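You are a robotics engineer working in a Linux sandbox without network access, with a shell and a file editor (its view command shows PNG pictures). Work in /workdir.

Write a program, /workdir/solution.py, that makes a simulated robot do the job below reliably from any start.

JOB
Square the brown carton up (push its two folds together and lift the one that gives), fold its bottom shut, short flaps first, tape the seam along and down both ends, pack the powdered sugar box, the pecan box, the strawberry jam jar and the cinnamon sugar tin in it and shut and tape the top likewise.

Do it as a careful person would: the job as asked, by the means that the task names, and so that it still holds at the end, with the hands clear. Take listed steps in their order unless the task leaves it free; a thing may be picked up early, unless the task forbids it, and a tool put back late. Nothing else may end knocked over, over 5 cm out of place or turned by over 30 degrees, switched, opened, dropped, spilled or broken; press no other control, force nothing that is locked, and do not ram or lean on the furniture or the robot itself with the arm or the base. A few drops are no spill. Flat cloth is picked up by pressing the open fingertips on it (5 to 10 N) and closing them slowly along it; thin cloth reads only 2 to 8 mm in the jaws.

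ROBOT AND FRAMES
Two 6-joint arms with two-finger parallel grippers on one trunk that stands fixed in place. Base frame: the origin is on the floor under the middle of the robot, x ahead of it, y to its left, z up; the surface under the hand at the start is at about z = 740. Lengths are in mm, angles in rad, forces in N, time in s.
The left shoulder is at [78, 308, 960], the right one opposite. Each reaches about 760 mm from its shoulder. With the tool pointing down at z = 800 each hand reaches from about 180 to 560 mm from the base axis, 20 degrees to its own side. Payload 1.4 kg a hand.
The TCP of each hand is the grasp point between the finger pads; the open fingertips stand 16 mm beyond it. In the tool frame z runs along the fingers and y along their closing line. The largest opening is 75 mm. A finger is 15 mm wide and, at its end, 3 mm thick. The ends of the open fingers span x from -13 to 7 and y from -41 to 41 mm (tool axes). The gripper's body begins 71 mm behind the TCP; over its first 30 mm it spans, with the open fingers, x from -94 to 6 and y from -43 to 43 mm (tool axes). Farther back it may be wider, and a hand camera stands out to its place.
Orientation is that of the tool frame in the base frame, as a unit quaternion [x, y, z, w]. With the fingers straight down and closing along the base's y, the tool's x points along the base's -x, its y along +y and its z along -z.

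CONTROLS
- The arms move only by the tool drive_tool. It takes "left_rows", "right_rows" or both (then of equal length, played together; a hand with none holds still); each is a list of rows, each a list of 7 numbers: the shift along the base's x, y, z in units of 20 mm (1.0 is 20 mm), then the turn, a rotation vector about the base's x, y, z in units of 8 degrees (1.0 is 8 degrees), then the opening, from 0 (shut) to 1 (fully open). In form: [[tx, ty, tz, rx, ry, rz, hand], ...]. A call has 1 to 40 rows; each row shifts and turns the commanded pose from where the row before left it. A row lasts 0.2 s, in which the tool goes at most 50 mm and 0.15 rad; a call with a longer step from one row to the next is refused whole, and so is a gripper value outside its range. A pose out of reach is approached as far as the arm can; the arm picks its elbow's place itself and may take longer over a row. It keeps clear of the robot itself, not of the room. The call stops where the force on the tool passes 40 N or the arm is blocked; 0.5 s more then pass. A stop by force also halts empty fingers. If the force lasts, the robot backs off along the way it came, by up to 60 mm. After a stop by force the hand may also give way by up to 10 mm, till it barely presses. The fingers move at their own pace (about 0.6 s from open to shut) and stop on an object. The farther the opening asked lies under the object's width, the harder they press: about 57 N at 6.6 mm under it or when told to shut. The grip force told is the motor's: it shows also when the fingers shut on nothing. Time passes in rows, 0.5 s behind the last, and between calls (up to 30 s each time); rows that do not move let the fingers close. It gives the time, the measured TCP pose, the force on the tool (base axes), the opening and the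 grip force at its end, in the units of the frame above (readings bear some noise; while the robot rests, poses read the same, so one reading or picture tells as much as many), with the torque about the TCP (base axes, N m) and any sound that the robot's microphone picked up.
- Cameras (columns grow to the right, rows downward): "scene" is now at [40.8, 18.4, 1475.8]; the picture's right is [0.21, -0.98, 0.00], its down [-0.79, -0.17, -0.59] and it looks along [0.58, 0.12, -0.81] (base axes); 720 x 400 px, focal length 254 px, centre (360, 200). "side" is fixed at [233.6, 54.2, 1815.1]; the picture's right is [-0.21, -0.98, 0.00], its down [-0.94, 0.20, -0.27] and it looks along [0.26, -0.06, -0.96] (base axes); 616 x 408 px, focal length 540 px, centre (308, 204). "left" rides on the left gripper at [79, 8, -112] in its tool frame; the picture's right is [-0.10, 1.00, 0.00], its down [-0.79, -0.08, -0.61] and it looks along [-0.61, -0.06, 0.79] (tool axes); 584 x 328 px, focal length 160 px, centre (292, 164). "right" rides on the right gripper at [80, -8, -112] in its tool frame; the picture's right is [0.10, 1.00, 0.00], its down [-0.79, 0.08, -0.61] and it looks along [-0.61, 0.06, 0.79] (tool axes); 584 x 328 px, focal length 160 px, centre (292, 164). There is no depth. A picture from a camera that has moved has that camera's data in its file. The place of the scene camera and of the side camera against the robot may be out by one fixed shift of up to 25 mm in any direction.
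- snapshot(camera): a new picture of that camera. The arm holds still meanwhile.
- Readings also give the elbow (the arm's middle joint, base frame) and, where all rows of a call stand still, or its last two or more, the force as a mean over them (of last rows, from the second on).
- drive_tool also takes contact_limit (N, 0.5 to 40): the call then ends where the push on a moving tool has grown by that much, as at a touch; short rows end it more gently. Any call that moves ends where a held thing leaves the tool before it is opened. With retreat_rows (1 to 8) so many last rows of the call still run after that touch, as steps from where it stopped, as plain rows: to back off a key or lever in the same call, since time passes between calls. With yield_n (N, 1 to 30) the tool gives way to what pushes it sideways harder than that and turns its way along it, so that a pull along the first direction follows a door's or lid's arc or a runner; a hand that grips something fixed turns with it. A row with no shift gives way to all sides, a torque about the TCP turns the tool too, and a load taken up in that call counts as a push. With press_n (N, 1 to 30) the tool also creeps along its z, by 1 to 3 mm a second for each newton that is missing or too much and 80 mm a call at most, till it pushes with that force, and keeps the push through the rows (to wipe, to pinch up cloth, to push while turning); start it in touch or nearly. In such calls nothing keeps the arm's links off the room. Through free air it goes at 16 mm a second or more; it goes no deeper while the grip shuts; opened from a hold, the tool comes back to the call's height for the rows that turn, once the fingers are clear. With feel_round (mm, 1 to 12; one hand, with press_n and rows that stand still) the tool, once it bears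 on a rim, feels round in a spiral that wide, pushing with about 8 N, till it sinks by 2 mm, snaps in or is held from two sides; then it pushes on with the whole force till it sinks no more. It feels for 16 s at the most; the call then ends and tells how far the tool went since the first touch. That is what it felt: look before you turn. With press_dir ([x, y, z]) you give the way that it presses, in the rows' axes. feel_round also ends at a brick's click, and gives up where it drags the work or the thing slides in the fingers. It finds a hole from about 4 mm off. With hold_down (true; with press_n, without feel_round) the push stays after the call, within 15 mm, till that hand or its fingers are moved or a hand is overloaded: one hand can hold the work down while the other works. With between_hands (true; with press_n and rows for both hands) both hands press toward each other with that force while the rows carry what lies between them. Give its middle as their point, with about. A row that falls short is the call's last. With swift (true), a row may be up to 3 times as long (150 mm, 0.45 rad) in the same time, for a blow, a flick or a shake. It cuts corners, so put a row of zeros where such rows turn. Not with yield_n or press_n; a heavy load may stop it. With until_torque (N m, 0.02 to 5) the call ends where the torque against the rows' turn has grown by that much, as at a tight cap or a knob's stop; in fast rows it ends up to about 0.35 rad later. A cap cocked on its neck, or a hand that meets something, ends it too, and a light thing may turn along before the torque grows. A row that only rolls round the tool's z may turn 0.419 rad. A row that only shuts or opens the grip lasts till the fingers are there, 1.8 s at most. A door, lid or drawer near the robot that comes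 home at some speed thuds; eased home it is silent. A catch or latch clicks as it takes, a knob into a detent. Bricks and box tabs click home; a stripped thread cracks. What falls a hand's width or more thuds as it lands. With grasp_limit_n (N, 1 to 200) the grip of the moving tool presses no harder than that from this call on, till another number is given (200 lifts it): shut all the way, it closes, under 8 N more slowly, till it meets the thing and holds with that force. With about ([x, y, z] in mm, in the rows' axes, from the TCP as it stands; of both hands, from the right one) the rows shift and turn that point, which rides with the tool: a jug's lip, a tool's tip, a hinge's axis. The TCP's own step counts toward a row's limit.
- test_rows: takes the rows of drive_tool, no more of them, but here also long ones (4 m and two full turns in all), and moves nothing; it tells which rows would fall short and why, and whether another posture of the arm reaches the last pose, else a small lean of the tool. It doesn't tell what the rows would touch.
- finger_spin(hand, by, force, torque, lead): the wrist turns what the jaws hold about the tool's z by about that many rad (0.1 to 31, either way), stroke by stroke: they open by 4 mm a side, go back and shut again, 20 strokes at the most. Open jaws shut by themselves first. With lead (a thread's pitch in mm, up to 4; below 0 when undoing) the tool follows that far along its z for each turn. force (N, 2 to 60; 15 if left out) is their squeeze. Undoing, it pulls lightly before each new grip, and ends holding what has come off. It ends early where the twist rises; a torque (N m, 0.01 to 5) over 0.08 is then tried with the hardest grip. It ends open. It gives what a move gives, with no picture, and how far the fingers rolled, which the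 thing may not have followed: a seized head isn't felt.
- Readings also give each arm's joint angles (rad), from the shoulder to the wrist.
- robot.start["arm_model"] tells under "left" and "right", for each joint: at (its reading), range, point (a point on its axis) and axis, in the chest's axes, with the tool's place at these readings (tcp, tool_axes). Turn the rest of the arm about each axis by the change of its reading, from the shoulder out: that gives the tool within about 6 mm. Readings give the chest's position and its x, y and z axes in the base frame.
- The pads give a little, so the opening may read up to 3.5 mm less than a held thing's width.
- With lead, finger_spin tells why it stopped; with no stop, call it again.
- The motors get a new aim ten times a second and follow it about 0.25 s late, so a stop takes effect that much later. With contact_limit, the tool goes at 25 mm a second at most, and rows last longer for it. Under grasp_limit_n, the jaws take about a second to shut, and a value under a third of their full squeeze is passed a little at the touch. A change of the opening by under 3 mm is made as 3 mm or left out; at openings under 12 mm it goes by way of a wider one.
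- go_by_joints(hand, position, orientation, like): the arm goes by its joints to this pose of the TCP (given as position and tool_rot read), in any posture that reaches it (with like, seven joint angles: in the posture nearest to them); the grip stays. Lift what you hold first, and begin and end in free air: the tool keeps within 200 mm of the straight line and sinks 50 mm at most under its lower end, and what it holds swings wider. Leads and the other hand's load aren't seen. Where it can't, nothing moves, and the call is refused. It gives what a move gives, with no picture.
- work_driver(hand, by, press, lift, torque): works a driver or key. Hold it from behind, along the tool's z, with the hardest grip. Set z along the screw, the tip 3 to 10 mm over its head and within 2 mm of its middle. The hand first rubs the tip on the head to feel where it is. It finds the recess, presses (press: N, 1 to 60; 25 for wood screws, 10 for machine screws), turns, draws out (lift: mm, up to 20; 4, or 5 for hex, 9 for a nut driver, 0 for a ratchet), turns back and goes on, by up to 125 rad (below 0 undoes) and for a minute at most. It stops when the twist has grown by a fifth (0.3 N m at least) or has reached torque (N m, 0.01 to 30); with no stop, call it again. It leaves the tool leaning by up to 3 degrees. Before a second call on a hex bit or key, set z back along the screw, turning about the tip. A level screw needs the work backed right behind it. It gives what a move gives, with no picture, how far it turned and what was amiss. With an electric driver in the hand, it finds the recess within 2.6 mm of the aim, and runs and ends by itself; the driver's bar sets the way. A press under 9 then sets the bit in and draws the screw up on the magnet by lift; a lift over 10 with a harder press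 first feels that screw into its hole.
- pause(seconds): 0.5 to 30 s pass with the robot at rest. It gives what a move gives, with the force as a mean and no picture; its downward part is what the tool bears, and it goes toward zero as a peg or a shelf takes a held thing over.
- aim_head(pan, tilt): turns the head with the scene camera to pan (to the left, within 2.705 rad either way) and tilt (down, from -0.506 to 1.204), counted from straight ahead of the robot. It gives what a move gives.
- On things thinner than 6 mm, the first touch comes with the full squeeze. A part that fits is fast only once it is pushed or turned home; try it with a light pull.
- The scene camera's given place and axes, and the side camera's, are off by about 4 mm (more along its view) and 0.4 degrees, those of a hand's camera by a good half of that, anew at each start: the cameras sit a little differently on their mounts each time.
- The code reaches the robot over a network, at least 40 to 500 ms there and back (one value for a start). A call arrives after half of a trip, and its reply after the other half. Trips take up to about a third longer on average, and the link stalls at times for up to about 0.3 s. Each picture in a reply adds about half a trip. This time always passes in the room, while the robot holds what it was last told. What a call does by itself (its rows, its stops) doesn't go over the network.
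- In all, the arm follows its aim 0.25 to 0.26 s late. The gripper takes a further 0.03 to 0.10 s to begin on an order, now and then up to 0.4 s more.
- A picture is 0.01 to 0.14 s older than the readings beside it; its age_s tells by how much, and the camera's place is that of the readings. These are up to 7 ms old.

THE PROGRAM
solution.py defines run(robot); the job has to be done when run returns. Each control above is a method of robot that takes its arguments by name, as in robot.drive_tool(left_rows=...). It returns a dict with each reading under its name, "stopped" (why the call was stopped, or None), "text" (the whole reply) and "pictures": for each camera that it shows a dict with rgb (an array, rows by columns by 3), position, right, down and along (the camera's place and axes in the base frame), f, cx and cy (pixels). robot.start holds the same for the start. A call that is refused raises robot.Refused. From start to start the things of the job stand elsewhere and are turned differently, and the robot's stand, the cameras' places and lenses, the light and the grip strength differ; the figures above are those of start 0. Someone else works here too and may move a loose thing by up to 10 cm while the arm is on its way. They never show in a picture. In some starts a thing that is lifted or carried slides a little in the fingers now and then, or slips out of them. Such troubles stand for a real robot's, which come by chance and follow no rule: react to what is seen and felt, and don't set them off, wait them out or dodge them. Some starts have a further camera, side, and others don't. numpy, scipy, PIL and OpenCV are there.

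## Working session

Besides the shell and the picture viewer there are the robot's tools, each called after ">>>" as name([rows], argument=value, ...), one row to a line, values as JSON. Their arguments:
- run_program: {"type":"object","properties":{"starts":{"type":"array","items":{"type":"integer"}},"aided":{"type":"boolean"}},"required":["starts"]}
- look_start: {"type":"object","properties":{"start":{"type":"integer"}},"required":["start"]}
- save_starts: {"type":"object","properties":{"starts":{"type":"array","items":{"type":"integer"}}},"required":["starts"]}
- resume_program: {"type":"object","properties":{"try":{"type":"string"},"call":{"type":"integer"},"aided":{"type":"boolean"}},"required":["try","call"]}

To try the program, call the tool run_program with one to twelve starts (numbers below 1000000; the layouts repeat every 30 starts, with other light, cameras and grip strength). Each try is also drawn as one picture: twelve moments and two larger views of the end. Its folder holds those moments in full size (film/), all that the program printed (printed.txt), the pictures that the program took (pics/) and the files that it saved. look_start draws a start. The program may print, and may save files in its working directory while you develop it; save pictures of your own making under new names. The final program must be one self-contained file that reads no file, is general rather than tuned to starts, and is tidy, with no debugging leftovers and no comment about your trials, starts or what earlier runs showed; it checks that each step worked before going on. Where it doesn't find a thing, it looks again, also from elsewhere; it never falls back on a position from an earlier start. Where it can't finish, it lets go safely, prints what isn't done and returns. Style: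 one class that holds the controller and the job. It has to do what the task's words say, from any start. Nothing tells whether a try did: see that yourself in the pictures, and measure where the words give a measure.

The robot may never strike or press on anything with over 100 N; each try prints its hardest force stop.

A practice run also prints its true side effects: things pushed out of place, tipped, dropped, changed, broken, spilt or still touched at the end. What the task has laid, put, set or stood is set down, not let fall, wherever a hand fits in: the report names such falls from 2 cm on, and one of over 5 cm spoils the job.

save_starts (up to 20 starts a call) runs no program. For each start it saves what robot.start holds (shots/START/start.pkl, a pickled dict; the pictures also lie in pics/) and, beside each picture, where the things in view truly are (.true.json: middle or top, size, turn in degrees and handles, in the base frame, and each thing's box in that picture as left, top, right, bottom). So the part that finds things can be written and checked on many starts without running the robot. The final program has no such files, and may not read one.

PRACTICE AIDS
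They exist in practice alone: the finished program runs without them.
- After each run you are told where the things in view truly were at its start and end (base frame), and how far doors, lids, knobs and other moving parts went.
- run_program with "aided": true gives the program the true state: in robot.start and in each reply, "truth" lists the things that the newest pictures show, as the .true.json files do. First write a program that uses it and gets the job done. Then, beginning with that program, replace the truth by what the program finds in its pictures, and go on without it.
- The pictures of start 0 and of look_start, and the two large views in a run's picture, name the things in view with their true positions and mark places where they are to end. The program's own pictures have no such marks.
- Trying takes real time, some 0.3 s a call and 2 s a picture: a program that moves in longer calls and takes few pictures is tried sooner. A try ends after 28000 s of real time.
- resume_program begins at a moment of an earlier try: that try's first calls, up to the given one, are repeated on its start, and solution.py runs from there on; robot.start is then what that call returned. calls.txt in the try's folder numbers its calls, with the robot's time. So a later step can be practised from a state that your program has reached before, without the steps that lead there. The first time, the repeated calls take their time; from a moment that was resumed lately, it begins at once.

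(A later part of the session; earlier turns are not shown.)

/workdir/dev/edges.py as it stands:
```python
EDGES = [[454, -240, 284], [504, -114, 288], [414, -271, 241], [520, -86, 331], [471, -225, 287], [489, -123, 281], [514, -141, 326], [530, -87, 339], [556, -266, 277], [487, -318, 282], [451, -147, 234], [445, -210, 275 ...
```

```bash
cd /workdir; cat src/d_open.py src/e_flaps.py src/z_main.py
```

```text
    # ------------------------------------------------------------------ the carton's frame

    def at(self, x, y, z):
        """A point of the carton's frame, z above the table."""
        return self.carton.foot + rot_z(self.carton.yaw) @ vec(x, y, z)

    def along(self, x, y, z):
        return rot_z(self.carton.yaw) @ vec(x, y, z)

    def tool(self, heading, tilt, camera):
        """A tool's axes, with headings counted from the carton's X."""
        return rot_z(self.carton.yaw) @ tool(heading, tilt, camera)

    def carton_blocks(self):
        carton, axes = self.carton, rot_z(self.carton.yaw)
        if carton.hinge:
            top = carton.hinge + 6 + FLAP * max(0, *map(cos, carton.flaps.values()))
            return [block(carton.foot, axes, (-104, -74, 0), (104, 74, top))]
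        side, deep = axes @ rot_y(-carton.shear), 4 + 30 * sin(carton.shear)
        return [block(self.at(-102, 0, 4), side, (0, -127, -deep), (WIDTH, 127, 4)),
                block(self.at(102, 0, 4), side, (0, -127, -4), (WIDTH, 127, deep)),
                block(self.at(-102, 0, 4) + side[:, 0] * WIDTH, axes, (0, -127, -deep), (LENGTH, 127, 4))]

    # ------------------------------------------------------------------ squaring up

    def choose_backstop(self):
        """The left fingertips on the table at the left fold, clear of the wall that will rise."""
        blocks = self.room(carton=False)[1:] + [
            block(self.carton.foot, rot_z(self.carton.yaw), (-88, -127, 0), (100, 127, 150)),
            block(ZERO, LEVEL, (0, -900, 600), (1200, 900, TABLE - 10))]
        options = ((None, [way(self.at(-108, 0, 0), self.tool(turn, tilt, turn + 180 + roll), TIP, 0,
                               self.along(22, 0, -5))])
                   for tilt, turn, roll in product((44, 36, 52), (20, 0, 40, -20), (90, 60, 30, -60, -90)))
        return self.choose('left', options, blocks, enough=14)

    def choose_pusher(self):
        """The right fingertips at the right fold, and lifted with it."""
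        options = ((None, [way(self.at(244, 0, z), self.tool(90, lean, -90 + turn) , TIP, 0,
                               self.along(-28, 0, 0)) for z in (0, 60)])
                   for lean, turn in product((0, 8, 16, 24), (0, 25, -25)))
        return self.choose('right', options, self.room(carton=False)[1:], enough=14)

    def corner_catch(self, shear, lean, out=0., force=None):
        """The right fingers astride the lying tube's upper right corner."""
        tilt = min(50, 90 - shear / 2)
        rot = rot_z(self.carton.yaw) @ rot_y(tilt) @ tool(90, lean, -90)
        corner = self.at(100 + 140 * cos(shear) + 1.9 / math.tan(math.radians(shear / 2)), 0,
                         7.6 + 140 * sin(shear))
        deep = min(25, 20 / math.tan(math.radians(shear / 2)))
        return way(corner + rot[:, 2] * (deep - out), rot, TIP, 40,
                   None if force is None else self.along(*force))

    def choose_catch(self):
        options = ((lean, [self.corner_catch(35, lean, 35), self.corner_catch(35, lean),
                           self.corner_catch(135, lean)]) for lean in (0, 8, 16, 24, 32))
        return self.choose('right', options, self.room(carton=False)[1:], enough=10)

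    def flap_pinch(self, middle, axes, slant, x, back=0., dip=5., grip=0.):
        """The left fingers on the upper near flap of a tube with this middle and these axes."""
        rot = rot_z(slant) @ rot_y(dip) @ frame(vec(1, 0, 0), vec(0, 1, 0))
        return way(middle + axes @ (vec(x, -113, 72) - rot[:, 2] * back), axes @ rot, grip=grip)

    def choose_pinch(self):
        middle, axes = self.at(0, 0, 74), rot_z(self.carton.yaw)
        upright = self.spot.foot + UP * 127, rot_z(self.spot.yaw) @ rot_x(-90)
        options = (((slant, x, dip), [self.flap_pinch(middle, axes, slant, x, 55, dip + 5, 60),
                                      self.flap_pinch(middle, axes, slant, x, 0, dip),
                                      self.flap_pinch(*upright, slant, x, 0, dip)])
                   for dip, x, slant in product((5, 14), (-35, -55), (30, 38, 22, 46)))
        return self.choose('left', options, self.room(carton=False)[1:], enough=10)

    def rate_place(self, floor):
        """How well the flat carton can be opened, bent over and stood up where it lies."""
        outline = np.array([self.at(x, y, 5) for x in range(-100, 241, 34) for y in (-127, -64, 0, 64, 127)])
        leaning = np.array([self.at(-104 - z, y, z) for z in (10, 30, 50) for y in range(-127, 128, 32)])
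        others = self.room(carton=False)[1:]
        worth = min(self.gaps(outline, others).min() + 8, self.gaps(leaning, others).min() - 8,
                    min(self.at(-115, 0, 0)[0], self.at(255, 0, 0)[0]) - self.edge - 15,
                    self.carton.foot[0] - self.edge - 70)
        for choice in (self.choose_pusher, self.choose_catch, self.choose_pinch, self.choose_backstop):
            if worth > floor:
                worth = min(worth, choice()[0])
        return worth

    def choose_press(self, hand, x, shift, turn):
        """Fingertips over the flat carton, on it, and on it once it is shifted and turned."""
        spot, heading = self.at(x, -25, 6), -45 if hand == 'left' else 10
        end = self.carton.foot + shift + rot_z(turn) @ (spot - self.carton.foot)
        options = ((None, [way(p, tool(heading, tilt, heading + 180), TIP, 0)
                           for p in (spot + UP * 40, spot, end)]) for tilt in range(0, 49, 8))
        return self.choose(hand, options, self.room(carton=False)[1:], enough=12)

    def better_place(self):
        """The least shift and turn of the flat carton that leaves room and reach for both hands."""
        home, best = self.carton, (-1e9, ZERO, 0)
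        turns = {0, *(wrap(yaw - home.yaw) for yaw in (-100, -88) if abs(yaw - home.yaw) > 10)}
        moves = [(math.hypot(x, y) / 50 + abs(turn) / 12 + 2 * any((x, y, turn)), vec(x, y, 0), turn)
                 for x, y, turn in product(range(-125, 51, 25), range(-125, 126, 25), turns)]
        for cost, shift, turn in sorted(moves, key=lambda move: move[0]):
            if 14 - cost <= best[0]:
                break
            if turn and self.choose_press('left', -55, shift, turn)[0] < 8:
                continue
            self.carton = Record(**{**vars(home), 'foot': home.foot + shift, 'yaw': home.yaw + turn})
            worth = min(14, self.rate_place(best[0] + cost)) - cost
            self.carton = home
            if worth > best[0]:
                best = (worth, shift, turn)
        return best[1:]

    def slide_flat(self):
        """Slides the flat carton, under the fingertips, to where both hands can work on it."""
        for _ in range(3):
            shift, turn = self.better_place()
            if not shift.any() and not turn:
                return
            presses, ways = {'left': -55, 'right': 150} if turn else {'right': 30}, {}
            for hand, x in presses.items():
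                above, start, end = self.choose_press(hand, x, shift, turn)[2]
                self.travel(hand, above)
                press, slide = -5.5 * UP, end.point - start.point
                pull = press + 2.8 * slide / max(10, np.linalg.norm(slide))
                ways[hand] = [start, way(force=press), way(force=pull), end, way(force=press)]
            self.settle(*presses)
            self.go(8, **ways)
            lifts = {hand: way(self.where(hand), at=TIP, force=ZERO) for hand in presses}
            self.go(10, **{hand: [moved(w, UP * 8), moved(w, UP * 50)] for hand, w in lifts.items()})
            for hand in presses:
                self.park(hand)
            self.look()

    def push_folds(self, push):
        """Pushes the two folds together and lifts the right one till the tube springs open."""
        stop, pusher = self.choose_backstop()[2][0], self.choose_pusher()[2][0]
        stop, pusher = (moved(stop, self.along(-8, 0, 0), force=ZERO),
                        moved(pusher, self.along(14, 0, 0), force=ZERO))
        self.travel('left', moved(stop, UP * 60))
        self.travel('right', moved(pusher, UP * 60))
        self.go(15, left=moved(stop, UP * 22), right=moved(pusher, UP * 22))
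        self.settle('left', 'right')
        self.look('left', 'right')
        self.go(6, left=moved(stop, -3 * UP), right=moved(pusher, -6 * UP))
        pusher = moved(pusher, UP * (self.where('right')[2] + 2 - TABLE))
        self.go(5, left=way(force=-5 * UP), right=[pusher, moved(pusher, self.along(-34, 0, 0))])
        self.go(left=way(force=self.along(.8 * push, 0, -5)), right=way(force=self.along(-push, 0, 0)))
        start, pusher = self.where('right'), self.aim('right')
        for z in (15, 30, 45, 60, 80):
            self.go(4, right=moved(pusher, self.along(-z * z / 400, 0, z)))
            if (start - self.where('right')) @ self.along(1, 0, 0) > 45:
                break
        here = way(self.where('right'), pusher.rot, TIP)
        self.go(10, left=way(force=-4 * UP), right=moved(here, force=self.along(-5, 0, 0)))
        self.go(10, right=[moved(here, self.along(60, 0, 0), force=ZERO),
                           way(self.at(270, 0, 90), pusher.rot, TIP)])

    def bend_over(self):
        """Bends the tube far past square, so that it springs back to square."""
        lean, shear = self.choose_catch()[1], self.carton.shear
        self.travel('right', self.corner_catch(shear, lean, 40))
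        self.settle('right')
        self.look('right')
        rising = [self.corner_catch(a, lean, force=(-3, 0, np.interp(a, (65, 88), (0, -6))))
                  for a in np.linspace(shear, 88, 6)[1:]]
        self.go(8, right=[self.corner_catch(shear, lean), *rising, way(force=self.along(-3, 0, -10))])
        stop = self.aim('left')
        self.go(15, left=[way(force=ZERO), moved(stop, self.along(-15, 0, 70), force=ZERO),
                          moved(stop, self.along(-130, 0, 150), force=ZERO)])
        self.go(8, right=[self.corner_catch(a, lean, force=(-2, 0, -10)) for a in (105, 120, 135, 143)])
        self.go(8, right=[*(self.corner_catch(a, lean, force=(0, 0, -3)) for a in (130, 115, 102)),
                          self.corner_catch(95, lean, 12, ZERO), self.corner_catch(95, lean, 55)])

    def square_up(self):
        for push in (28, 31, 31):
            if self.carton.shear < 15:
                self.push_folds(push)
                self.look(shear=(2, 35))
        if self.carton.shear < 15:
            raise RuntimeError('the flat carton does not open')
        self.bend_over()
        self.park('right')
        self.look(shear=(88,))

    def stand_up(self, hinge):
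        """Takes the lying carton by its upper near flap and stands it on the work spot, near end up."""
        slant, x, dip = self.choose_pinch()[1]
        self.travel('left', self.flap_pinch(self.at(0, 0, 74), rot_z(self.carton.yaw), slant, x, 55, dip + 5, 60))
        self.settle('left')
        self.look('left')
        middle, axes = self.at(0, 0, 74), rot_z(self.carton.yaw)
        self.go(8, left=self.flap_pinch(middle, axes, slant, x, 0, dip, 60))
        self.go(rows=4, left=way(grip=0), squeeze=200)
        goal, turn = self.spot.foot + self.along(0, 0, 0), wrap(self.spot.yaw - self.carton.yaw)
        tail, path = hinge - 51.5, []
        for u in np.linspace(0, 1, 7):
            tilted = rot_z(self.carton.yaw + turn * u) @ rot_x(-90 * u)
            place = middle + (goal + rot_z(self.spot.yaw) @ vec(20, 0, 0) - middle) * u
            place[2] = TABLE + tail * sin(90 * u) + 74 * cos(90 * u) + 20
            path.append(self.flap_pinch(place, tilted, slant, x, 0, dip))
        self.go(12, left=path)
        self.go(5, left=self.flap_pinch(goal + UP * (tail + 3), tilted, slant, x, 0, dip))
        self.go(rows=4, left=way(grip=50))
        self.carton = Record(foot=goal, yaw=self.spot.yaw, shear=88, hinge=hinge,
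                             flaps=dict(left=0, right=0, near=0, far=0))
        self.step('left', self.along(-50, 0, 60))
        self.park('left')
        self.look()

    # ------------------------------------------------------------------ folding the flaps

    def on_short_flap(self, side, angle, grip=OPEN, out=0., push=1.):
        """The right hand astride a short flap's crease, its inner finger bearing on the flap.

        While the flap is steep the finger's sloping back cams its edge over, so that the push is
        mostly downward and the light carton stays put.
        """
        inward = vec(-side, 0, 0)
        up_flap, off_flap = (inward * sin(angle) + UP * cos(angle),
                             UP * sin(angle) - inward * cos(angle))
        if angle < 45:
            tip = up_flap * FLAP - unit(inward + UP) * 18
        else:
            tip = up_flap * np.interp(angle, (45, 90), (FLAP - 18, 56))
        tip = vec(side * LENGTH / 2, -30, self.carton.hinge) + tip + off_flap * 3.5 + UP * out
        lean = np.interp(angle, (45, 110), (34, 0))
        rot = rot_y(-side * lean) @ tool(90, np.interp(angle, (45, 130), (14 - 7 * side, 3)), -90)
        slant = np.interp(angle, (0, 70), (16, 0))
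        force = (inward * sin(slant) - UP * cos(slant)) * push * np.interp(
            angle, (0, 20, 45, 70, 100, 160), (3.3, 4, 6, 7, 4, 1.5))
        return way(self.at(*tip), rot_z(self.carton.yaw) @ rot, (-3, side * (grip / 2 + 1.5), 16), grip,
                   self.along(*force))

    def fold_short(self, side):
        """Folds a short flap far into the carton, so that it springs back to level."""
        name = 'right' if side > 0 else 'left'
        start = self.carton.flaps[name]
        self.travel('right', self.on_short_flap(side, start, out=35, push=0))
        self.settle('right')
        self.look('right')
        self.go(6, right=self.on_short_flap(side, start, push=0))
        for part in ((12, 25), (35, 45, 60), (75, 95)):
            self.go(5, right=[self.on_short_flap(side, a) for a in part])
        self.go(4, right=[self.on_short_flap(side, a, grip) for a, grip in ((120, 56), (140, 44), (163, 24))])
        self.go(6, right=[self.on_short_flap(side, 140, 42), self.on_short_flap(side, 117, 54, push=0)])
        self.go(12, right=[self.on_short_flap(side, 80, 54, 35, 0), self.on_short_flap(side, 45, 54, 55, 0)])
        self.carton.flaps[name] = 87
        self.look()

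    def fold_shorts(self):
        for side in (1, -1):
            self.fold_short(side)

    # ------------------------------------------------------------------ the job

    def choose_spot(self):
        self.spot = Record(foot=vec(435, -225, TABLE), yaw=-55.)

    def prepare(self):
        for hand in HANDS:
            self.step(hand, UP * max(0, 970 - self.where(hand)[2]))
        self.go(40, by_joints=True, **{hand: way(vec(330, 440 * side, 970), tool(20 * side, 20, 180 + 20 * side))
                                       for hand, side in zip(HANDS, (1, -1))})
        self.survey()
        self.choose_spot()

    def steps(self):
        return [('find the things', self.prepare),
                ('slide the carton within reach', self.slide_flat),
                ('square the carton up', self.square_up),
                ('stand the carton up', lambda: self.stand_up(HINGE_INVERTED)),
                ('fold the short bottom flaps', self.fold_shorts)]

    def work(self):
        steps = self.steps()
        for k, (name, step) in enumerate(steps):
            try:
                step()
            except (RuntimeError, self.robot.Refused) as trouble:
                print(f'Stopped: {trouble}. Not done:', '; '.join(name for name, _ in steps[k:]))
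                return


def run(robot):
    Packer(robot).work()
```

```bash
cd /workdir; cat dev/aid.py tools/mk2.sh; ls runs | tail -5; ls runs/070*; 
```

```text
# ======================= practice harness (never part of the final program)
import pickle, glob, sys, time, os, json
np.set_printoptions(precision=0, suppress=True, linewidth=200)
CFG = dict(stop=None, pics=True, vision=False)
NAMES = {'powdered sugar box': 'sugar', 'pecan box': 'pecan', 'strawberry jam jar': 'jar', 'cinnamon sugar tin': 'tin'}
def true_carton(T, th0=2.):
    """R, O (front wall centre), theta, flap angles by true name"""
    th = th0
    for k, f in (('left wall', lambda v: v), ('right wall', lambda v: v), ('back wall', lambda v: 180 - v)):
        if k in T: th = f(T[k]['now']); break
    u = vec(cos(th), 0, sin(th)); n = vec(-sin(th), 0, cos(th))
    W = {'front': vec(0, 0, 0), 'left': vec(-100, 0, 1.9) + 70 * u + 1.9 * n, 'right': vec(100, 0, 1.9) + 70 * u - 1.9 * n, 'back': vec(0, 0, 3.8) + 140 * u}
    M = []; Q = []
    if 'carton' in T and T['carton']['size'][2] < 10: M.append(vec(0, 0, 0)); Q.append(T['carton']['centre'])
    for w, c in W.items():
        if w + ' wall' in T: M.append(c); Q.append(T[w + ' wall']['centre'])
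        for e, s in (('bottom', -1), ('top', 1)):
            t = T.get(f'{w} {e} flap')
            if t: M.append(c + vec(0, s * (55.6 if w in ('front', 'back') else 51.8), 0)); Q.append(t['pivot'])
    if len(M) < 3: return None
    M = np.array(M); Q = np.array(Q, float)
    if np.linalg.svd(M - M.mean(0))[1][1] < 20: return None
    R = Rotation.align_vectors(Q - Q.mean(0), M - M.mean(0))[0].as_matrix(); O = Q.mean(0) - R @ M.mean(0)
    return dict(R=R, O=O, th=th, c=O + R @ (vec(0, 0, 1.9) + 70 * u), W={w: O + R @ c for w, c in W.items()}, fl={k[:-5]: t['now'] for k, t in T.items() if 'flap' in k})
def as_record(t, old=None):
    R, th = t['R'], t['th']
    if abs(R[2, 1]) > .7:
        X = R[:, 0] * np.sign(-R[1, 0]); yaw = atan2(X[1], X[0]); C = rot_z(yaw); end = 'top' if R[2, 1] > 0 else 'bottom'
        loc = {w: C.T @ (p - t['c']) for w, p in t['W'].items()}
        who = dict(left=min(loc, key=lambda w: loc[w][0]), right=max(loc, key=lambda w: loc[w][0]), near=min(loc, key=lambda w: loc[w][1]), far=max(loc, key=lambda w: loc[w][1]))
        d = loc[who['far']] - loc[who['near']]
        fl = {k: t['fl'].get(f'{w} {end}', old.flaps[k] if old is not None and old.hinge else 0) for k, w in who.items()}
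        return Record(foot=vec(*t['c'][:2], TABLE), yaw=yaw, shear=atan2(d[1], d[0]), hinge=HINGE_INVERTED if t['c'][2] > 835 else HINGE_UPRIGHT, flaps=fl)
    X = R[:, 0] * np.sign(-R[1, 0]); low = min(('front', 'back'), key=lambda w: t['W'][w][2])
    return Record(foot=vec(*t['W'][low][:2], TABLE), yaw=atan2(X[1], X[0]), shear=th, hinge=0, flaps={})
class Dev(Packer):
    def __init__(s, robot):
        super().__init__(robot); s.n = 0; s.k = 0; s.th = 2.; s.T = {}; s.t0 = time.time()
        if robot.start['t'] > 0:
            for f in sorted(glob.glob('/workdir/runs/*/marks.json'), reverse=True):
                hit = [m for m in json.load(open(f)) if abs(m[0] - robot.start['t']) < 1e-6 and m[1] == list(robot.start['left_position']) and m[2] == list(robot.start['right_position'])]
                if hit: s.__dict__.update(pickle.load(open(f[:-10] + f'state{hit[-1][3]}.pkl', 'rb'))); break
            else: raise SystemExit('no state')
        s.logf = open('log.txt', 'w'); s.marks = []; s.shots = []; s.truths = robot.start.get('truth') or []
    def log(s, *a): print(*a, file=s.logf, flush=True)
    def truth(s): return {t['name'].replace('brown carton ', '').replace('brown ', ''): t for t in s.truths}
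    def state(s):
        t = true_carton(s.truth(), s.th)
        if not t: return ''
        s.th = t['th']; r = as_record(t); R = t['R']; tilt = max(min(abs(R[2, i]), np.sqrt(max(0, 1 - R[2, i] ** 2))) for i in range(3))
        return f"| c {t['c'][0]:.0f},{t['c'][1]:.0f},{t['c'][2] - 740:.0f} yaw {r.yaw:.0f} th {r.shear:.0f} " + (f"up {np.round(R[2] * 100).astype(int).tolist()} " if tilt > .015 else '') + ' '.join(f"{k[0]}{k.split()[1][0].upper()}={v:.0f}" for k, v in sorted(t['fl'].items(), key=lambda x: x[0].split()[::-1]) if abs(v) > 1.5)
    def felt(s, h):
        a = s.arm[h]; q = s.joints(h); qc = s.solve(h, *a.command)[0]; f, sag = s.lag(h, q, np.radians(a.push) * STIFFNESS)
        tau = STIFFNESS * np.radians(qc - q - a.trim - a.slack * f - sag)
        if a.weight: tau = tau - s.torques(h, q, UP * a.weight[0], a.weight[1])
        J = np.array([s.torques(h, q, e, a.at) for e in LEVEL]); W = 1 / (STIFFNESS * np.radians(f))
        return np.linalg.lstsq((J * W).T, tau * W, rcond=None)[0]
    def call(s, control, **kw):
        r = super().call(control, **kw); s.n += 1
        if r.get('truth') is not None: s.truths = r['truth']
        f = sys._getframe(1)
        while f.f_code.co_name in ('play', 'go', 'step', 'call', 'picture'): f = f.f_back
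        who = f.f_code.co_name + (':' + f.f_back.f_code.co_name if f.f_code.co_name in ('travel', 'settle', 'park') else f':{f.f_lineno - f.f_code.co_firstlineno}')
        if control == 'snapshot':
            s.shots.append(dict(n=s.n, cam=kw['camera'], who=who, step=s.k, truth=s.truth(), pic={k: v for k, v in r['pictures'][kw['camera']].items() if k != 'rgb'}, carton=pickle.loads(pickle.dumps(s.carton)),
                                q={h: s.joints(h) for h in HANDS}, arm={h: pickle.loads(pickle.dumps(s.arm[h])) for h in HANDS}, read={h: s.reading(h) for h in HANDS}, w={h: s.width(h) for h in HANDS}, head=s.reply.get('head pan, tilt')))
        if control == 'drive_tool':
            C = rot_z(s.carton.yaw) if s.carton else LEVEL; o = ''
            for h in HANDS:
                if h + '_rows' in kw and not who.startswith('travel') or r['stopped']:
                    p = C.T @ (s.where(h) - s.carton.foot) if s.carton else s.where(h)
                    o += f"{h[0]}({p[0]:.0f},{p[1]:.0f},{p[2]:.0f}) e{C.T @ (s.where(h) - s.aim(h).point)} F{np.round(C.T @ s.felt(h), 0)} w{s.width(h):.0f} ".replace('. ', ' ').replace('.]', ']').replace('  ', ' ').replace('[ ', '[').replace('-0 ', '0 ').replace('-0]', '0]')
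            extra = [l[:170] for l in r['text'].split('\n') if not l.startswith(('t:', 'left_', 'right_', 'chest', 'head', 'left joints', 'right joints', 'stop'))] + ([r['stopped'][:110]] if r['stopped'] else [])
            if not who.startswith('settle') or extra: s.log(f"#{s.n} {who} {o}{s.state()}", *[' >>' + e for e in extra if e])
        return r
    def mark(s):
        st = {k: v for k, v in s.__dict__.items() if k not in ('robot', 'reply', 'logf', 'marks', 'shots', 'truths', 'shapes', 't0')}
        pickle.dump(st, open(f'state{s.n}.pkl', 'wb')); r = s.reply
        s.marks.append([r['t'], list(r['left_position']), list(r['right_position']), s.n]); json.dump(s.marks, open('marks.json', 'w')); pickle.dump(s.shots, open('shots.pkl', 'wb'))
    def choose(s, hand, options, *a, **k):
        b = super().choose(hand, options, *a, **k); f = sys._getframe(1)
        if 'rate_' not in f.f_back.f_code.co_name and 'rate_' not in f.f_code.co_name: s.log(f'   {f.f_code.co_name} {b[0]:.0f} {b[1]}')
        return b
    def work(s):
        steps = s.steps(); out = []
        try:
            while s.k < len(steps) and s.k != CFG['stop']:
                name, step = steps[s.k]; s.log(f'== {s.k} {name} (call {s.n})'); out.append(f'{s.k}@{s.n}')
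                step(); s.k += 1; s.mark()
        except RuntimeError as e: print('FAILED', e); s.log('FAILED', e)
        finally: pickle.dump(s.shots, open('shots.pkl', 'wb'))
        print(*out, f'end@{s.n} real {time.time() - s.t0:.0f}s', s.state())
class Aided(Dev):
    def survey(s):
        s.call('aim_head', pan=-.25, tilt=.95); s.call('snapshot', camera='scene'); s.sync(); T = s.truth()
        s.things = {v: Record(foot=vec(*T[k]['centre'][:2], T[k]['foot_top_z'][0]), yaw=T[k]['yaw'], size=vec(*T[k]['size']), held=False) for k, v in NAMES.items()}
        s.tray = Record(foot=vec(*np.mean([t.foot[:2] for t in s.things.values()], 0), TABLE), yaw=s.things['pecan'].yaw, size=vec(204, 204, 13), held=False)
        s.edge = float(EDGES[int(np.argmin(np.linalg.norm(np.array(EDGES)[:, :2] - s.carton.foot[:2], axis=1)))][2])
        s.go(40, by_joints=True, right=way(vec(400, -540, 960), tool(-20, 15, 160))); s.call('snapshot', camera='right'); g = s.truth()['red tape gun']
        s.gun = Record(foot=vec(*g['centre'][:2], TABLE), yaw=g['yaw'], held=False); s.log('gun', s.gun); s.call('snapshot', camera='scene')
    def sync(s):
        t = true_carton(s.truth(), s.th)
        if t: s.th = t['th']; s.carton = as_record(t, s.carton)
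    def look(s, *hands, **k):
        for c in (*(hands if CFG['pics'] else ()), *(['scene'] if CFG['pics'] or not hands else [])): s.call('snapshot', camera=c)
        s.sync()
def run(robot):
    (Dev if CFG['vision'] else Aided)(robot).work()
#!/bin/bash
# mk2.sh [python statement for CFG] [extra files]
cd /workdir; cfg="$1"; shift; cat src/*.py dev/edges.py dev/aid.py "$@" > solution.py; echo "CFG.update($cfg)" >> solution.py; python3 -m pyflakes solution.py 2>/dev/null | grep -v "imported but\|redefinition"; python3 -c "import ast;ast.parse(open('solution.py').read())"
069_start8
069_start9
070_start0
070_start23
070_start4
runs/070_start0:
calls.txt
film
film.png
log.txt
marks.json
pics
printed.txt
shots.pkl
solution.py
state8.pkl

runs/070_start23:
calls.txt
film
film.png
log.txt
marks.json
pics
printed.txt
shots.pkl
solution.py
state34.pkl
state8.pkl

runs/070_start4:
calls.txt
film
film.png
log.txt
marks.json
pics
printed.txt
shots.pkl
solution.py
state18.pkl
state8.pkl
```

```bash
cd /workdir; cat runs/070_start0/log.txt | cut -c1-220 | head -50; echo; cat runs/070_start4/log.txt | cut -c1-220 | head -50
```

```text
== 0 find the things (call 0)
#1 prepare:2 l(290,419,971) e[0 0 1] F[0 0 -1] w75 | c 439,-309,6 yaw -102 th 2 
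#2 prepare:2 r(359,-266,971) e[0 0 1] F[0 0 -1] w75 | c 439,-309,6 yaw -102 th 2 
#3 prepare:3 l(330,439,972) e[0 -1 2] F[0 0 -1] w75 r(328,-440,971) e[-2 0 1] F[0 0 0] w75 | c 439,-309,6 yaw -102 th 2 
#6 survey:5 r(305,8,217) e[1 -2 -3] F[-1 0 3] w75 | c 439,-309,6 yaw -102 th 2 
gun namespace(foot=array([ 509., -581.,  740.]), yaw=13.0, held=False)
== 1 slide the carton within reach (call 8)
== 2 square the carton up (call 8)
   choose_backstop 17 None
   choose_pusher 21 None
#9 travel:push_folds | c 439,-309,6 yaw -102 th 2 
#10 travel:push_folds | c 439,-309,6 yaw -102 th 2 
#11 push_folds:7 l(-111,-5,22) e[5 -4 0] F[-2 0 1] w0 r(258,-1,22) e[0 -1 0] F[0 0 0] w0 | c 439,-309,6 yaw -102 th 2 
#18 push_folds:10 l(-114,3,8) e[2 3 11] F[1 1 -1] w0 r(258,0,-1) e[0 0 5] F[0 0 -3] w0 | c 439,-309,6 yaw -102 th 2 
#19 push_folds:12 l(-115,2,5) e[1 2 8] F[1 1 -6] w0 r(226,0,2) e[2 0 0] F[-1 0 0] w0 | c 442,-289,6 yaw -102 th 2 
#20 push_folds:13 l(-105,2,14) e[11 2 17] F[21 0 -5] w0 r(212,-4,0) e[-12 -4 -1] F[-26 0 0] w0 | c 443,-286,6 yaw -102 th 2 
#21 push_folds:16 r(209,-5,18) e[-14 -5  2] F[-26  0  0] w0 | c 442,-284,15 yaw -102 th 2 up [5, 0, 100] 
#22 push_folds:16 r(206,-5,36) e[-15 -5  5] F[-25  0 -3] w0 | c 442,-282,23 yaw -102 th 2 up [10, 0, 99] 
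#23 push_folds:16 r(202,-7,56) e[-16 -7  9] F[-25  1 -3] w0 | c 442,-280,33 yaw -103 th 2 up [16, 0, 99] 
#24 push_folds:16 r(198,-10,72) e[-17 -10 11] F[-25  1 -4] w0 | c 441,-277,42 yaw -103 th 2 up [21, 0, 98] 
#25 push_folds:16 r(190,-13,98) e[-18 -13 17] F[-25  1 -8] w0 | c 441,-272,55 yaw -104 th 2 up [29, 0, 96] 
#26 push_folds:20 l(-126,13,6) e[-10 13  9] F[3 0 -7] w0 r(190,-17,100) e[0 -5 2] F[-5 1 -2] w0 | c 441,-264,56 yaw -105 th 2 up [29, 0, 96] 
#27 push_folds:21 r(269,-1,90) e[-1 -1 0] F[0 0 1] w0 | c 438,-273,6 yaw -105 th 2 
   choose_backstop 7 None
   choose_pusher 32 None
#29 travel:push_folds | c 438,-273,6 yaw -105 th 2 
#30 travel:push_folds | c 438,-273,6 yaw -105 th 2 
#31 push_folds:7 l(-116,-4,20) e[0 -4 -2] F[-1 0 2] w0 r(257,0,22) e[-1 1 0] F[0 0 -1] w0 | c 438,-273,6 yaw -105 th 2 
#38 push_folds:10 l(-116,2,6) e[0 2 9] F[0 0 0] w0 r(257,0,-1) e[-1 1 5] F[0 0 -2] w0 | c 438,-273,6 yaw -105 th 2 
#39 push_folds:12 l(-117,1,4) e[-1 1 7] F[0 0 -5] w0 r(226,0,1) e[2 0 0] F[-1 0 1] w0 | c 442,-254,6 yaw -105 th 2 
#40 push_folds:13 l(17,-49,64) e[133 -49 67] F[-1 0 0] w0 r(85,-27,27) e[-139 -26  26] F[-3 1 1] w0 | c 477,-125,16 yaw -113 th 3 up [5, -1, 100] 
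#41 push_folds:16 r(83,-30,39) e[-140 -30  23] F[-3 1 0] w0 | c 475,-124,22 yaw -114 th 3 up [8, -1, 100] 
#42 push_folds:16 r(82,-29,55) e[-140 -29  24] F[-3 1 0] w0 | c 476,-123,30 yaw -113 th 3 up [13, 0, 99] 
#43 push_folds:16 r(80,-28,65) e[-139 -28  19] F[-3 0 0] w0 | c 477,-123,35 yaw -113 th 2 up [17, 0, 99] 
#44 push_folds:16 r(78,-25,77) e[-137 -25  16] F[-3 0 1] w0 | c 479,-123,41 yaw -113 th 2 up [20, 2, 98] 
#45 push_folds:16 r(75,-23,90) e[-133 -22  9] F[-3 0 3] w0 | c 480,-122,47 yaw -112 th 2 up [23, 3, 97] 
#46 push_folds:20 l(-43,-20,65) e[73 -20 68] F[-6  5 -16] w0 r(45,-13,73) e[-30 10 -17] F[2 -2 9] w0 | c 504,-95,42 yaw -115 th 2 up [18, 10, 98] fB=5 lB=-5  >>stopped in row 15 (left hand): the arm was blocked; the comm
#47 push_folds:21 r(265,-4,89) e[-5 -4 -1] F[1 0 1] w0 | c 449,-301,48 yaw -112 th 2 up [24, 2, 97] 
   choose_backstop 10 None
   choose_pusher 34 None
#49 travel:push_folds | c 449,-302,48 yaw -112 th 2 up [24, 1, 97] 
#50 travel:push_folds | c 445,-311,6 yaw -113 th 2 
#51 push_folds:7 l(-122,2,16) e[-6 3 -6] F[0 -1 -1] w0 r(260,-2,23) e[2 -2 1] F[0 0 -1] w0 | c 445,-311,6 yaw -113 th 2 
#58 push_folds:10 l(-123,9,6) e[2 10 9] F[-1 -2 0] w0 r(249,2,-1) e[-1 0 5] F[0 0 -2] w0 | c 445,-311,6 yaw -113 th 2 
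#59 push_folds:12 l(-123,8,4) e[1 9 7] F[-1 -3 -4] w0 r(219,5,3) e[3 3 2] F[-1 0 -1] w0 | c 454,-285,6 yaw -112 th 2 
#60 push_folds:13 l(-122,9,8) e[2 10 11] F[24 -2 -4] w0 r(213,0,2) e[-3 -2 1] F[-31  0 0] w0 | c 454,-282,6 yaw -113 th 2   >>stopped in row 14 (right hand): the arm was blocked (hand on something outside); the commanded
#61 push_folds:16 r(214,-0,18) e[1 -1 0] F[0 0 1] w0 | c 454,-282,14 yaw -113 th 2 up [4, 0, 100] 
#62 push_folds:16 r(212,-1,32) e[1 -2 0] F[0 0 2] w0 | c 454,-282,21 yaw -113 th 2 up [9, 0, 100] 
#63 push_folds:16 r(210,-1,47) e[2 -2 0] F[0 0 1] w0 | c 454,-281,28 yaw -113 th 2 up [13, 0, 99] 
#64 push_folds:16 r(207,-1,63) e[2 -1 0] F[0 0 0] w0 | c 455,-279,36 yaw -113 th 2 up [18, 0, 98] 

== 0 find the things (call 0)
#1 prepare:2 l(376,450,971) e[1 1 1] F[0 0 -1] w75 | c 490,-292,6 yaw -74 th 2 
#2 prepare:2 r(295,-264,973) e[1 0 0] F[0 0 0] w75 | c 490,-292,6 yaw -74 th 2 
#3 prepare:3 l(329,440,972) e[-1 0 2] F[1 0 -2] w75 r(329,-443,972) e[-1 -3 1] F[0 1 0] w75 | c 490,-292,6 yaw -74 th 2 
#6 survey:5 r(284,-154,220) e[0 0 0] F[0 0 -1] w75 | c 490,-292,6 yaw -74 th 2 
gun namespace(foot=array([ 503., -622.,  740.]), yaw=5.0, held=False)
== 1 slide the carton within reach (call 8)
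   choose_press 20 None
   choose_press 20 None
   choose_press 27 None
   choose_press 20 None
   choose_press 17 None
   choose_press 18 None
   choose_press 20 None
   choose_press 20 None
   choose_press 20 None
   choose_press 19 None
   choose_press 20 None
   choose_press 17 None
   choose_press 20 None
   choose_press 8 None
   choose_press 20 None
   choose_press 20 None
   choose_press 24 None
   choose_press 24 None
#9 travel:slide_flat | c 490,-292,6 yaw -74 th 2 
   choose_press 33 None
#10 travel:slide_flat | c 490,-292,6 yaw -74 th 2 
#14 slide_flat:14 l(-18,-41,14) e[0 7 8] F[1 0 -7] w0 r(186,-90,11) e[5 7 5] F[0 -1 -8] w0 | c 461,-343,6 yaw -87 th 2 
#15 slide_flat:16 l(-19,-39,63) e[-1 2 -1] F[1 0 0] w0 r(186,-92,61) e[-1 -2 0] F[0 0 0] w0 | c 460,-342,6 yaw -87 th 2 
#16 travel:park | c 460,-342,6 yaw -87 th 2 
#17 travel:park | c 460,-342,6 yaw -87 th 2 
== 2 square the carton up (call 18)
   choose_backstop 12 None
   choose_pusher 21 None
#19 travel:push_folds | c 460,-342,6 yaw -87 th 2 
#20 travel:push_folds | c 460,-342,6 yaw -87 th 2 
#21 push_folds:7 l(-114,-4,22) e[2 -4 0] F[-3 -1 3] w0 r(259,-0,18) e[1 0 -5] F[-1 0 2] w0 | c 460,-342,6 yaw -87 th 2 
#28 push_folds:10 l(-117,2,2) e[-1 2 5] F[3 2 -4] w0 r(258,-0,-2) e[0 0 4] F[0 0 -2] w0 | c 460,-343,6 yaw -87 th 2 
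#29 push_folds:12 l(-118,2,-0) e[-2 2 3] F[3 1 -8] w0 r(239,2,3) e[15 2 2] F[-2 0 1] w0 | c 460,-329,6 yaw -86 th 2 
#30 push_folds:13 l(-114,-1,4) e[2 -1 7] F[24 1 -7] w0 r(235,1,1) e[11 1 0] F[-30  1  1] w0 | c 460,-328,6 yaw -86 th 2   >>stopped in row 13 (right hand): the arm was blocked; the commanded pose is now the measured one
#31 push_folds:16 r(228,-2,13) e[-7 -3 -2] F[1 0 -3] w0 | c 459,-328,6 yaw -87 th 2 
#32 push_folds:16 r(224,-2,28) e[-9 -3 -3] F[2 0 -3] w0 | c 459,-328,6 yaw -87 th 2 
#33 push_folds:16 r(222,-2,43) e[-8 -3 -3] F[1 0 -2] w0 | c 459,-328,6 yaw -87 th 2 
#34 push_folds:16 r(218,-3,58) e[-8 -4 -3] F[1 0 -2] w0 | c 459,-328,6 yaw -87 th 2 
#35 push_folds:16 r(212,-2,78) e[-7 -3 -2] F[1 0 -2] w0 | c 459,-328,6 yaw -87 th 2 
#36 push_folds:20 l(-115,-1,1) e[-1 -1 -3] F[-1 -1 -3] w0 r(173,-4,72) e[-39 -2 -6] F[2 -1 0] w0 | c 459,-328,6 yaw -87 th 2 
#37 push_folds:21 r(258,2,95) e[-12  2  5] F[2 -1 -2] w0 | c 459,-328,6 yaw -87 th 2 
   choose_backstop 7 None
   choose_pusher 15 None
```

```bash
cd /workdir; cat runs/070_start23/log.txt | cut -c1-220 | head -70; ls runs/018* runs/019*; cat runs/019*/printed.txt | cut -c1-260 | head -40; cat runs/018*/printed.txt | cut -c1-260 | head -40
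```

```text
== 0 find the things (call 0)
#1 prepare:2 l(266,44,1000) e[0 -1 0] F[0 0 0] w75 | c 485,-310,6 yaw -109 th 2 
#2 prepare:2 r(315,-237,992) e[0 0 0] F[0 0 0] w75 | c 485,-310,6 yaw -109 th 2 
#3 prepare:3 l(330,441,973) e[0 1 3] F[1 0 -2] w75 r(330,-440,970) e[0 0 0] F[0 0 1] w75 | c 485,-310,6 yaw -109 th 2 
#6 survey:5 r(317,-9,219) e[1 -2 -1] F[0 0 1] w75 | c 485,-310,6 yaw -109 th 2 
gun namespace(foot=array([ 502., -590.,  740.]), yaw=5.0, held=False)
== 1 slide the carton within reach (call 8)
   choose_press -18 None
   choose_press -10 None
   choose_press -10 None
   choose_press -17 None
   choose_press -10 None
   choose_press -10 None
   choose_press -10 None
   choose_press -16 None
   choose_press -18 None
   choose_press -10 None
   choose_press -18 None
   choose_press -10 None
   choose_press -14 None
   choose_press -10 None
   choose_press -10 None
   choose_press -10 None
   choose_press -10 None
   choose_press -18 None
   choose_press -10 None
   choose_press -18 None
   choose_press -10 None
   choose_press -10 None
   choose_press -10 None
   choose_press -20 None
   choose_press -10 None
   choose_press -10 None
   choose_press -18 None
   choose_press -10 None
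   choose_press -10 None
   choose_press -10 None
   choose_press -18 None
   choose_press -10 None
   choose_press -23 None
   choose_press -10 None
   choose_press -10 None
   choose_press -10 None
   choose_press -14 None
   choose_press -10 None
   choose_press -35 None
   choose_press -10 None
   choose_press -10 None
   choose_press -28 None
   choose_press -16 None
   choose_press -10 None
   choose_press -10 None
   choose_press -18 None
   choose_press -10 None
   choose_press -38 None
   choose_press -16 None
   choose_press -10 None
   choose_press -10 None
   choose_press -10 None
   choose_press -10 None
   choose_press -18 None
   choose_press -12 None
   choose_press -49 None
   choose_press -10 None
   choose_press -10 None
   choose_press -10 None
   choose_press -10 None
   choose_press -18 None
   choose_press -18 None
   choose_press -44 None
runs/018_start0:
calls.txt
film
film.png
pics
printed.txt
solution.py
states.pkl

runs/019_start0:
calls.txt
film
film.png
pics
printed.txt
solution.py
states.pkl
#15 f r t26 p [ 404.8 -448.7  755.6] e [-0.   6.9 -1.5] dq [ 0.9  0.3  0.2  0.2 -0.3  1.6] F [ -0.5 -27.1   1.9] w 0.0 
#16 z8 r t27 p [ 398.5 -437.3  758.9] e [-6.4 18.1 -6.2] dq [1.2 1.  0.2 1.8 1.6 2.7] F [ -5.3 -24.5  -2.8] w 0.0 
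   ~  C ([461.0, -209.0, 743.0], -104.0, 1) I [414.0, -197.0, 815.0] bB=0 fB=0.1 lB=0 bT=0 fT=0.5 lT=-0 bw=178 lw=2
#17 z14 r t28 p [ 396.2 -436.3  763. ] e [-8.7 18.8 -8.1] dq [1.2 1.5 0.2 2.1 1.6 3. ] F [ -6.5 -23.3  -3.7] w 0.0 
   ~  C ([461.0, -208.0, 744.0], -105.0, 1) I [414.0, -195.0, 816.0] bB=0 fB=0.1 lB=0 bT=0 fT=0.5 lT=-0 bw=178 lw=2
#18 z20 r t29 p [ 394.2 -434.9  770.9] e [-10.8  19.7  -6.2] dq [1.1 1.2 0.4 2.6 1.7 3.3] F [ -6.4 -24.2  -2.1] w 0.0 
   ~  C ([460.0, -208.0, 746.0], -105.0, 2) I [414.0, -193.0, 818.0] bB=0 fB=0.1 lB=0 bT=0 fT=0.5 lT=-0 bw=178 lw=2
#21 z30 r t31 p [ 393.3 -433.2  781.8] e [-12.   20.2  -5.3] dq [1.1 1.1 0.3 3.  1.7 3.4] F [ -6.  -23.1  -1.9] w 0.0 
   ~  C ([460.0, -208.0, 749.0], -105.0, 4) I [414.0, -190.0, 821.0] bB=0 fB=0.1 lB=0 rB=-0 bT=0 fT=0.5 lT=-0 bw=178 lw=2
#22 z45 r t33 p [ 394.  -429.9  800.4] e [-11.9  20.7  -1.7] dq [1.2 0.8 0.1 3.7 1.7 3.5] F [ -7.5 -24.   -0.7] w 0.0 
   ~  C ([461.0, -206.0, 755.0], -105.0, 7) I [415.0, -184.0, 826.0] bB=0 fB=0.1 lB=0 rB=-0 bT=0 fT=0.5 lT=-0 bw=178 lw=2
#23 z60 r t34 p [ 400.  -412.   831.9] e [-6.7 34.8 14.8] dq [ 2.4 -1.  -1.3  6.6  4.4  3.5] F [ -5.2 -18.5   5.9] w 0.0 
   ~  C ([461.0, -208.0, 742.0], -105.0, 0) I [413.0, -195.0, 813.0] bB=0 fB=0.1 lB=0 rB=-0 bT=-0 fT=0.8 lT=-0.1 bw=144.7 lw=35.3
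z 4.7030209291364145 -1.1026382028994703
#8 in r t18 p [ 400.2 -473.3  756.6] e [ -4.8 -17.6  -0.3] dq [-0.7  0.5 -0.3 -0.4 -4.6 -0.3] F [ 6.9 -8.   0.6] w 0.0 
   ~  C ([454.0, -235.0, 742.0], -102.0, 0) I [406.0, -225.0, 814.0] bB=0 fB=0 lB=0 bT=0 fT=0 lT=0 bw=178 lw=2
#11 f6 l t20 p [ 473.2 -121.6  755.1] e [ 0.9 -3.4  6.5] dq [-0.  -0.2 -0.6  0.2 -0.8 -0.4] F [-8.6 10.1  8.9] w 0.0 
#11 f6 r t20 p [ 403.5 -460.   756.2] e [-1.5 -4.3 -0.7] dq [ 0.2  0.2  0.1 -0.2 -2.3  0.6] F [ 4.9 -8.   0.3] w 0.0 
   ~  C ([456.0, -223.0, 742.0], -101.0, 0) I [407.0, -213.0, 814.0] bB=0 fB=0 lB=0 bT=0 fT=0 lT=0 bw=178 lw=2
#12 f12 l t21 p [ 473.5 -123.7  756.2] e [ 1.2 -5.6  7.6] dq [-0.1 -0.2 -0.6 -0.4 -0.7 -0.6] F [-3.2 11.4  8. ] w 0.0 
#12 f12 r t21 p [ 403.4 -457.6  755.9] e [-1.6 -1.9 -1.1] dq [ 0.4  0.2  0.1 -0.  -2.   0.9] F [  3.5 -14.6   0.6] w 0.0 
   ~  C ([456.0, -222.0, 742.0], -101.0, 0) I [407.0, -213.0, 814.0] bB=0 fB=0 lB=0 bT=0 fT=0 lT=0 bw=178 lw=2
#13 f18 l t23 p [ 473.4 -125.   757.1] e [ 1.1 -6.9  8.4] dq [-0.3 -0.2 -0.7 -0.5 -0.8 -0.7] F [-4.8 17.4  8.3] w 0.0 
#13 f18 r t23 p [ 403.5 -455.2  755.8] e [-1.4  0.4 -1.2] dq [ 0.5  0.2  0.2 -0.  -1.6  1. ] F [  1.6 -18.4   0.3] w 0.0 
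   ~  C ([456.0, -222.0, 742.0], -101.0, 0) I [407.0, -213.0, 814.0] bB=0 fB=0 lB=0 bT=0 fT=0 lT=0 bw=178 lw=2
#14 f24 l t24 p [ 473.2 -126.5  758. ] e [ 1.  -8.4  9.3] dq [-0.4 -0.2 -0.7 -0.9 -0.8 -0.7] F [ 3.5 16.8  8.8] w 0.0 
#14 f24 r t24 p [ 404.  -452.7  755.8] e [-0.9  2.9 -1.3] dq [ 0.8  0.2  0.1  0.1 -1.4  1.2] F [ -0.7 -23.2  -0.7] w 0.0 
   ~  C ([456.0, -222.0, 742.0], -101.0, 0) I [407.0, -212.0, 814.0] bB=0 fB=0 lB=0 bT=0 fT=0 lT=0 bw=178 lw=2
#15 f30 l t26 p [ 473.1 -127.5  758.9] e [ 0.9 -9.5 10.2] dq [-0.5 -0.3 -0.7 -1.  -0.9 -0.8] F [ 5.6 21.3  7.4] w 0.0 
#15 f30 r t26 p [ 404.4 -450.4  755.5] e [-0.4  5.2 -1.6] dq [ 0.9  0.3  0.1  0.2 -0.8  1.3] F [ -0.3 -28.8   1. ] w 0.0 
   ~  C ([456.0, -221.0, 742.0], -101.0, 0) I [408.0, -211.0, 813.0] bB=0 fB=0 lB=0 bT=0 fT=0 lT=0 bw=178 lw=2
#16 f35 l t27 p [ 479.  -120.   757.6] e [-0.1  0.1 -0. ] dq [0. 0. 0. 0. 0. 0.] F [0.5 5.1 3.5] w 0.0 stopped in row 4 (right hand): the arm was blocked (hand on something outside); the commanded pose is now the measured one
#16 f35 r t27 p [ 403.5 -457.6  756.3] e [ 0.3 -0.2 -0. ] dq [0. 0. 0. 0. 0. 0.] F [ 0.1 -3.  -0.7] w 0.0 stopped in row 4 (right hand): the arm was blocked (hand on something outside); the commanded pose is now the measured one
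   ~  C ([457.0, -220.0, 742.0], -101.0, 0) I [409.0, -210.0, 814.0] bB=0 fB=0 lB=0 bT=0 fT=0 lT=0 bw=178 lw=2
#19 z6 r t29 p [ 403.7 -458.5  759.3] e [-1.3 -2.8 -3.6] dq [ 0.2  0.7 -0.2 -0.2 -1.8  0.4] F [-1.3 -0.3 -3.6] w 0.0 
   ~  C ([457.0, -220.0, 742.0], -101.0, 0) I [409.0, -210.0, 814.0] bB=0 fB=0 lB=0 rB=-0 bT=0 fT=0 lT=0 bw=178 lw=2
#20 z12 r t30 p [ 401.4 -457.9  760.2] e [-3.6 -2.2 -8.7] dq [ 0.1  1.4  0.  -0.6 -1.8  0.2] F [ 0.  -1.7 -4.2] w 0.0 
   ~  C ([457.0, -220.0, 743.0], -102.0, 0) I [408.0, -209.0, 814.0] bB=0 fB=0 lB=0 rB=-0 bT=0 fT=0 lT=0 bw=178 lw=2
#21 z20 r t31 p [ 399.3 -457.4  765.8] e [ -5.7  -1.7 -11.1] dq [ 0.1  1.7  0.2 -0.5 -1.6  0.2] F [-0.5 -2.3 -4.9] w 0.0 
   ~  C ([456.0, -220.0, 744.0], -102.0, 1) I [408.0, -208.0, 816.0] bB=0 fB=0 lB=0 rB=-0 bT=0 fT=0 lT=0 bw=178 lw=2
```

```bash
cd /workdir; python3 - <<'E'
import json
T=json.load(open('shots/0/pics/000_scene.true.json')) if False else None
import glob
f=sorted(glob.glob('shots/0/**/*scene*.true.json',recursive=True))[0]
T=json.load(open(f))
T=T if isinstance(T,list) else T.get('things',T)
for t in T:
    if 'carton' in t['name']: print({k:v for k,v in t.items() if k not in('box',)})
E
for r in 020 021 022 023; do echo == $r; grep -h "lw=" runs/${r}_start0/printed.txt | sed 's/.*bw=/bw=/' | tr '\n' ';' | cut -c1-900; echo; done
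```

```text
{'name': 'brown carton', 'centre': [454.0, -240.0, 742.0], 'size': [200.0, 111.0, 4.0], 'yaw': -102.0, 'tilt': 0, 'foot_top_z': [740.0, 743.0]}
{'name': 'brown carton inside', 'top': [405.0, -230.0, 813.0], 'size': [188.0, 128.0], 'yaw': -102.0}
{'name': 'brown carton front bottom flap', 'centre': [364.0, -221.0, 742.0], 'handles': [[344.0, -184.0, 742.0]], 'moves': 'turns', 'axis': [0.21, 0.98, 0.0], 'pivot': [399.0, -229.0, 742.0], 'now': 0.0, 'shut_open': [90.0, 0.0]}
{'name': 'brown carton left bottom flap', 'centre': [374.0, -193.0, 748.0], 'handles': [[343.0, -209.0, 749.0]], 'moves': 'turns', 'axis': [-0.21, -0.98, 0.03], 'pivot': [409.0, -200.0, 748.0], 'now': 0.0, 'shut_open': [90.0, 0.0]}
{'name': 'brown carton back bottom flap', 'centre': [335.0, -358.0, 751.0], 'handles': [[302.0, -384.0, 751.0]], 'moves': 'turns', 'axis': [-0.21, -0.98, 0.0], 'pivot': [370.0, -366.0, 751.0], 'now': 0.0, 'shut_open': [90.0, 0.0]}
{'name': 'brown carton left wall', 'centre': [460.0, -211.0, 748.0], 'moves': 'turns', 'axis': [-0.98, 0.21, 0.0], 'pivot': [445.0, -279.0, 749.0], 'now': 2.0, 'shut_open': [90.0, 0.0]}
{'name': 'brown carton back wall', 'centre': [424.0, -377.0, 751.0], 'moves': 'turns', 'axis': [-0.98, 0.21, 0.0], 'pivot': [403.0, -475.0, 749.0], 'now': 178.0, 'shut_open': [90.0, 0.0]}
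{'name': 'brown carton left top flap', 'centre': [545.0, -229.0, 748.0], 'handles': [[572.0, -235.0, 748.0]], 'moves': 'turns', 'axis': [0.21, 0.98, -0.03], 'pivot': [511.0, -222.0, 748.0], 'now': 0.0, 'shut_open': [90.0, 0.0]}
{'name': 'brown carton front top flap', 'centre': [543.0, -260.0, 742.0], 'handles': [[570.0, -265.0, 742.0]], 'moves': 'turns', 'axis': [-0.21, -0.98, 0.0], 'pivot': [508.0, -252.0, 742.0], 'now': 0.0, 'shut_open': [90.0, 0.0]}
{'name': 'brown carton back top flap', 'centre': [514.0, -396.0, 751.0], 'handles': [[540.0, -402.0, 751.0]], 'moves': 'turns', 'axis': [0.21, 0.98, 0.0], 'pivot': [479.0, -389.0, 751.0], 'now': 0.0, 'shut_open': [90.0, 0.0]}
== 020
bw=139.8 lw=40.2;bw=133.3 lw=46.7;bw=119.9 lw=60.1;bw=99.5 lw=80.5;bw=108.2 lw=71.8;bw=117.2 lw=62.8;bw=126.4 lw=53.6;bw=132.4 lw=47.6;bw=133 lw=47;bw=83.9 lw=96.1;bw=125.9 lw=54.1 rw=54.1;

== 021
bw=138.3 lw=41.7 rw=41.7;bw=150 lw=30 rw=30;bw=151.8 lw=28.2 rw=28.2;bw=151.8 lw=28.2 rw=28.2;bw=86.6 lw=93.4 rw=93.4;bw=85.7 lw=94.3 rw=94.3;bw=144.5 lw=35.5 rw=35.5;

== 022
bw=86.5 lw=93.5 rw=93.5;bw=85 lw=95 rw=95;bw=145.3 lw=34.7 rw=34.7;bw=85.9 lw=94.1 rw=94.1;bw=84.6 lw=95.4 rw=95.4;bw=142.9 lw=37.1 rw=37.1;bw=142.9 lw=37.1 rw=37.1;

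== 023
bw=94.7 lw=85.3 rw=85.3;bw=89 lw=91 rw=91;bw=80.9 lw=99.1 rw=99.1;bw=79.7 lw=100.3 rw=100.3;bw=84.2 lw=95.8 rw=95.8;bw=67.4 lw=112.6 rw=112.6;bw=51.1 lw=128.9 rw=128.9;bw=103.1 lw=76.9 rw=76.9;
```

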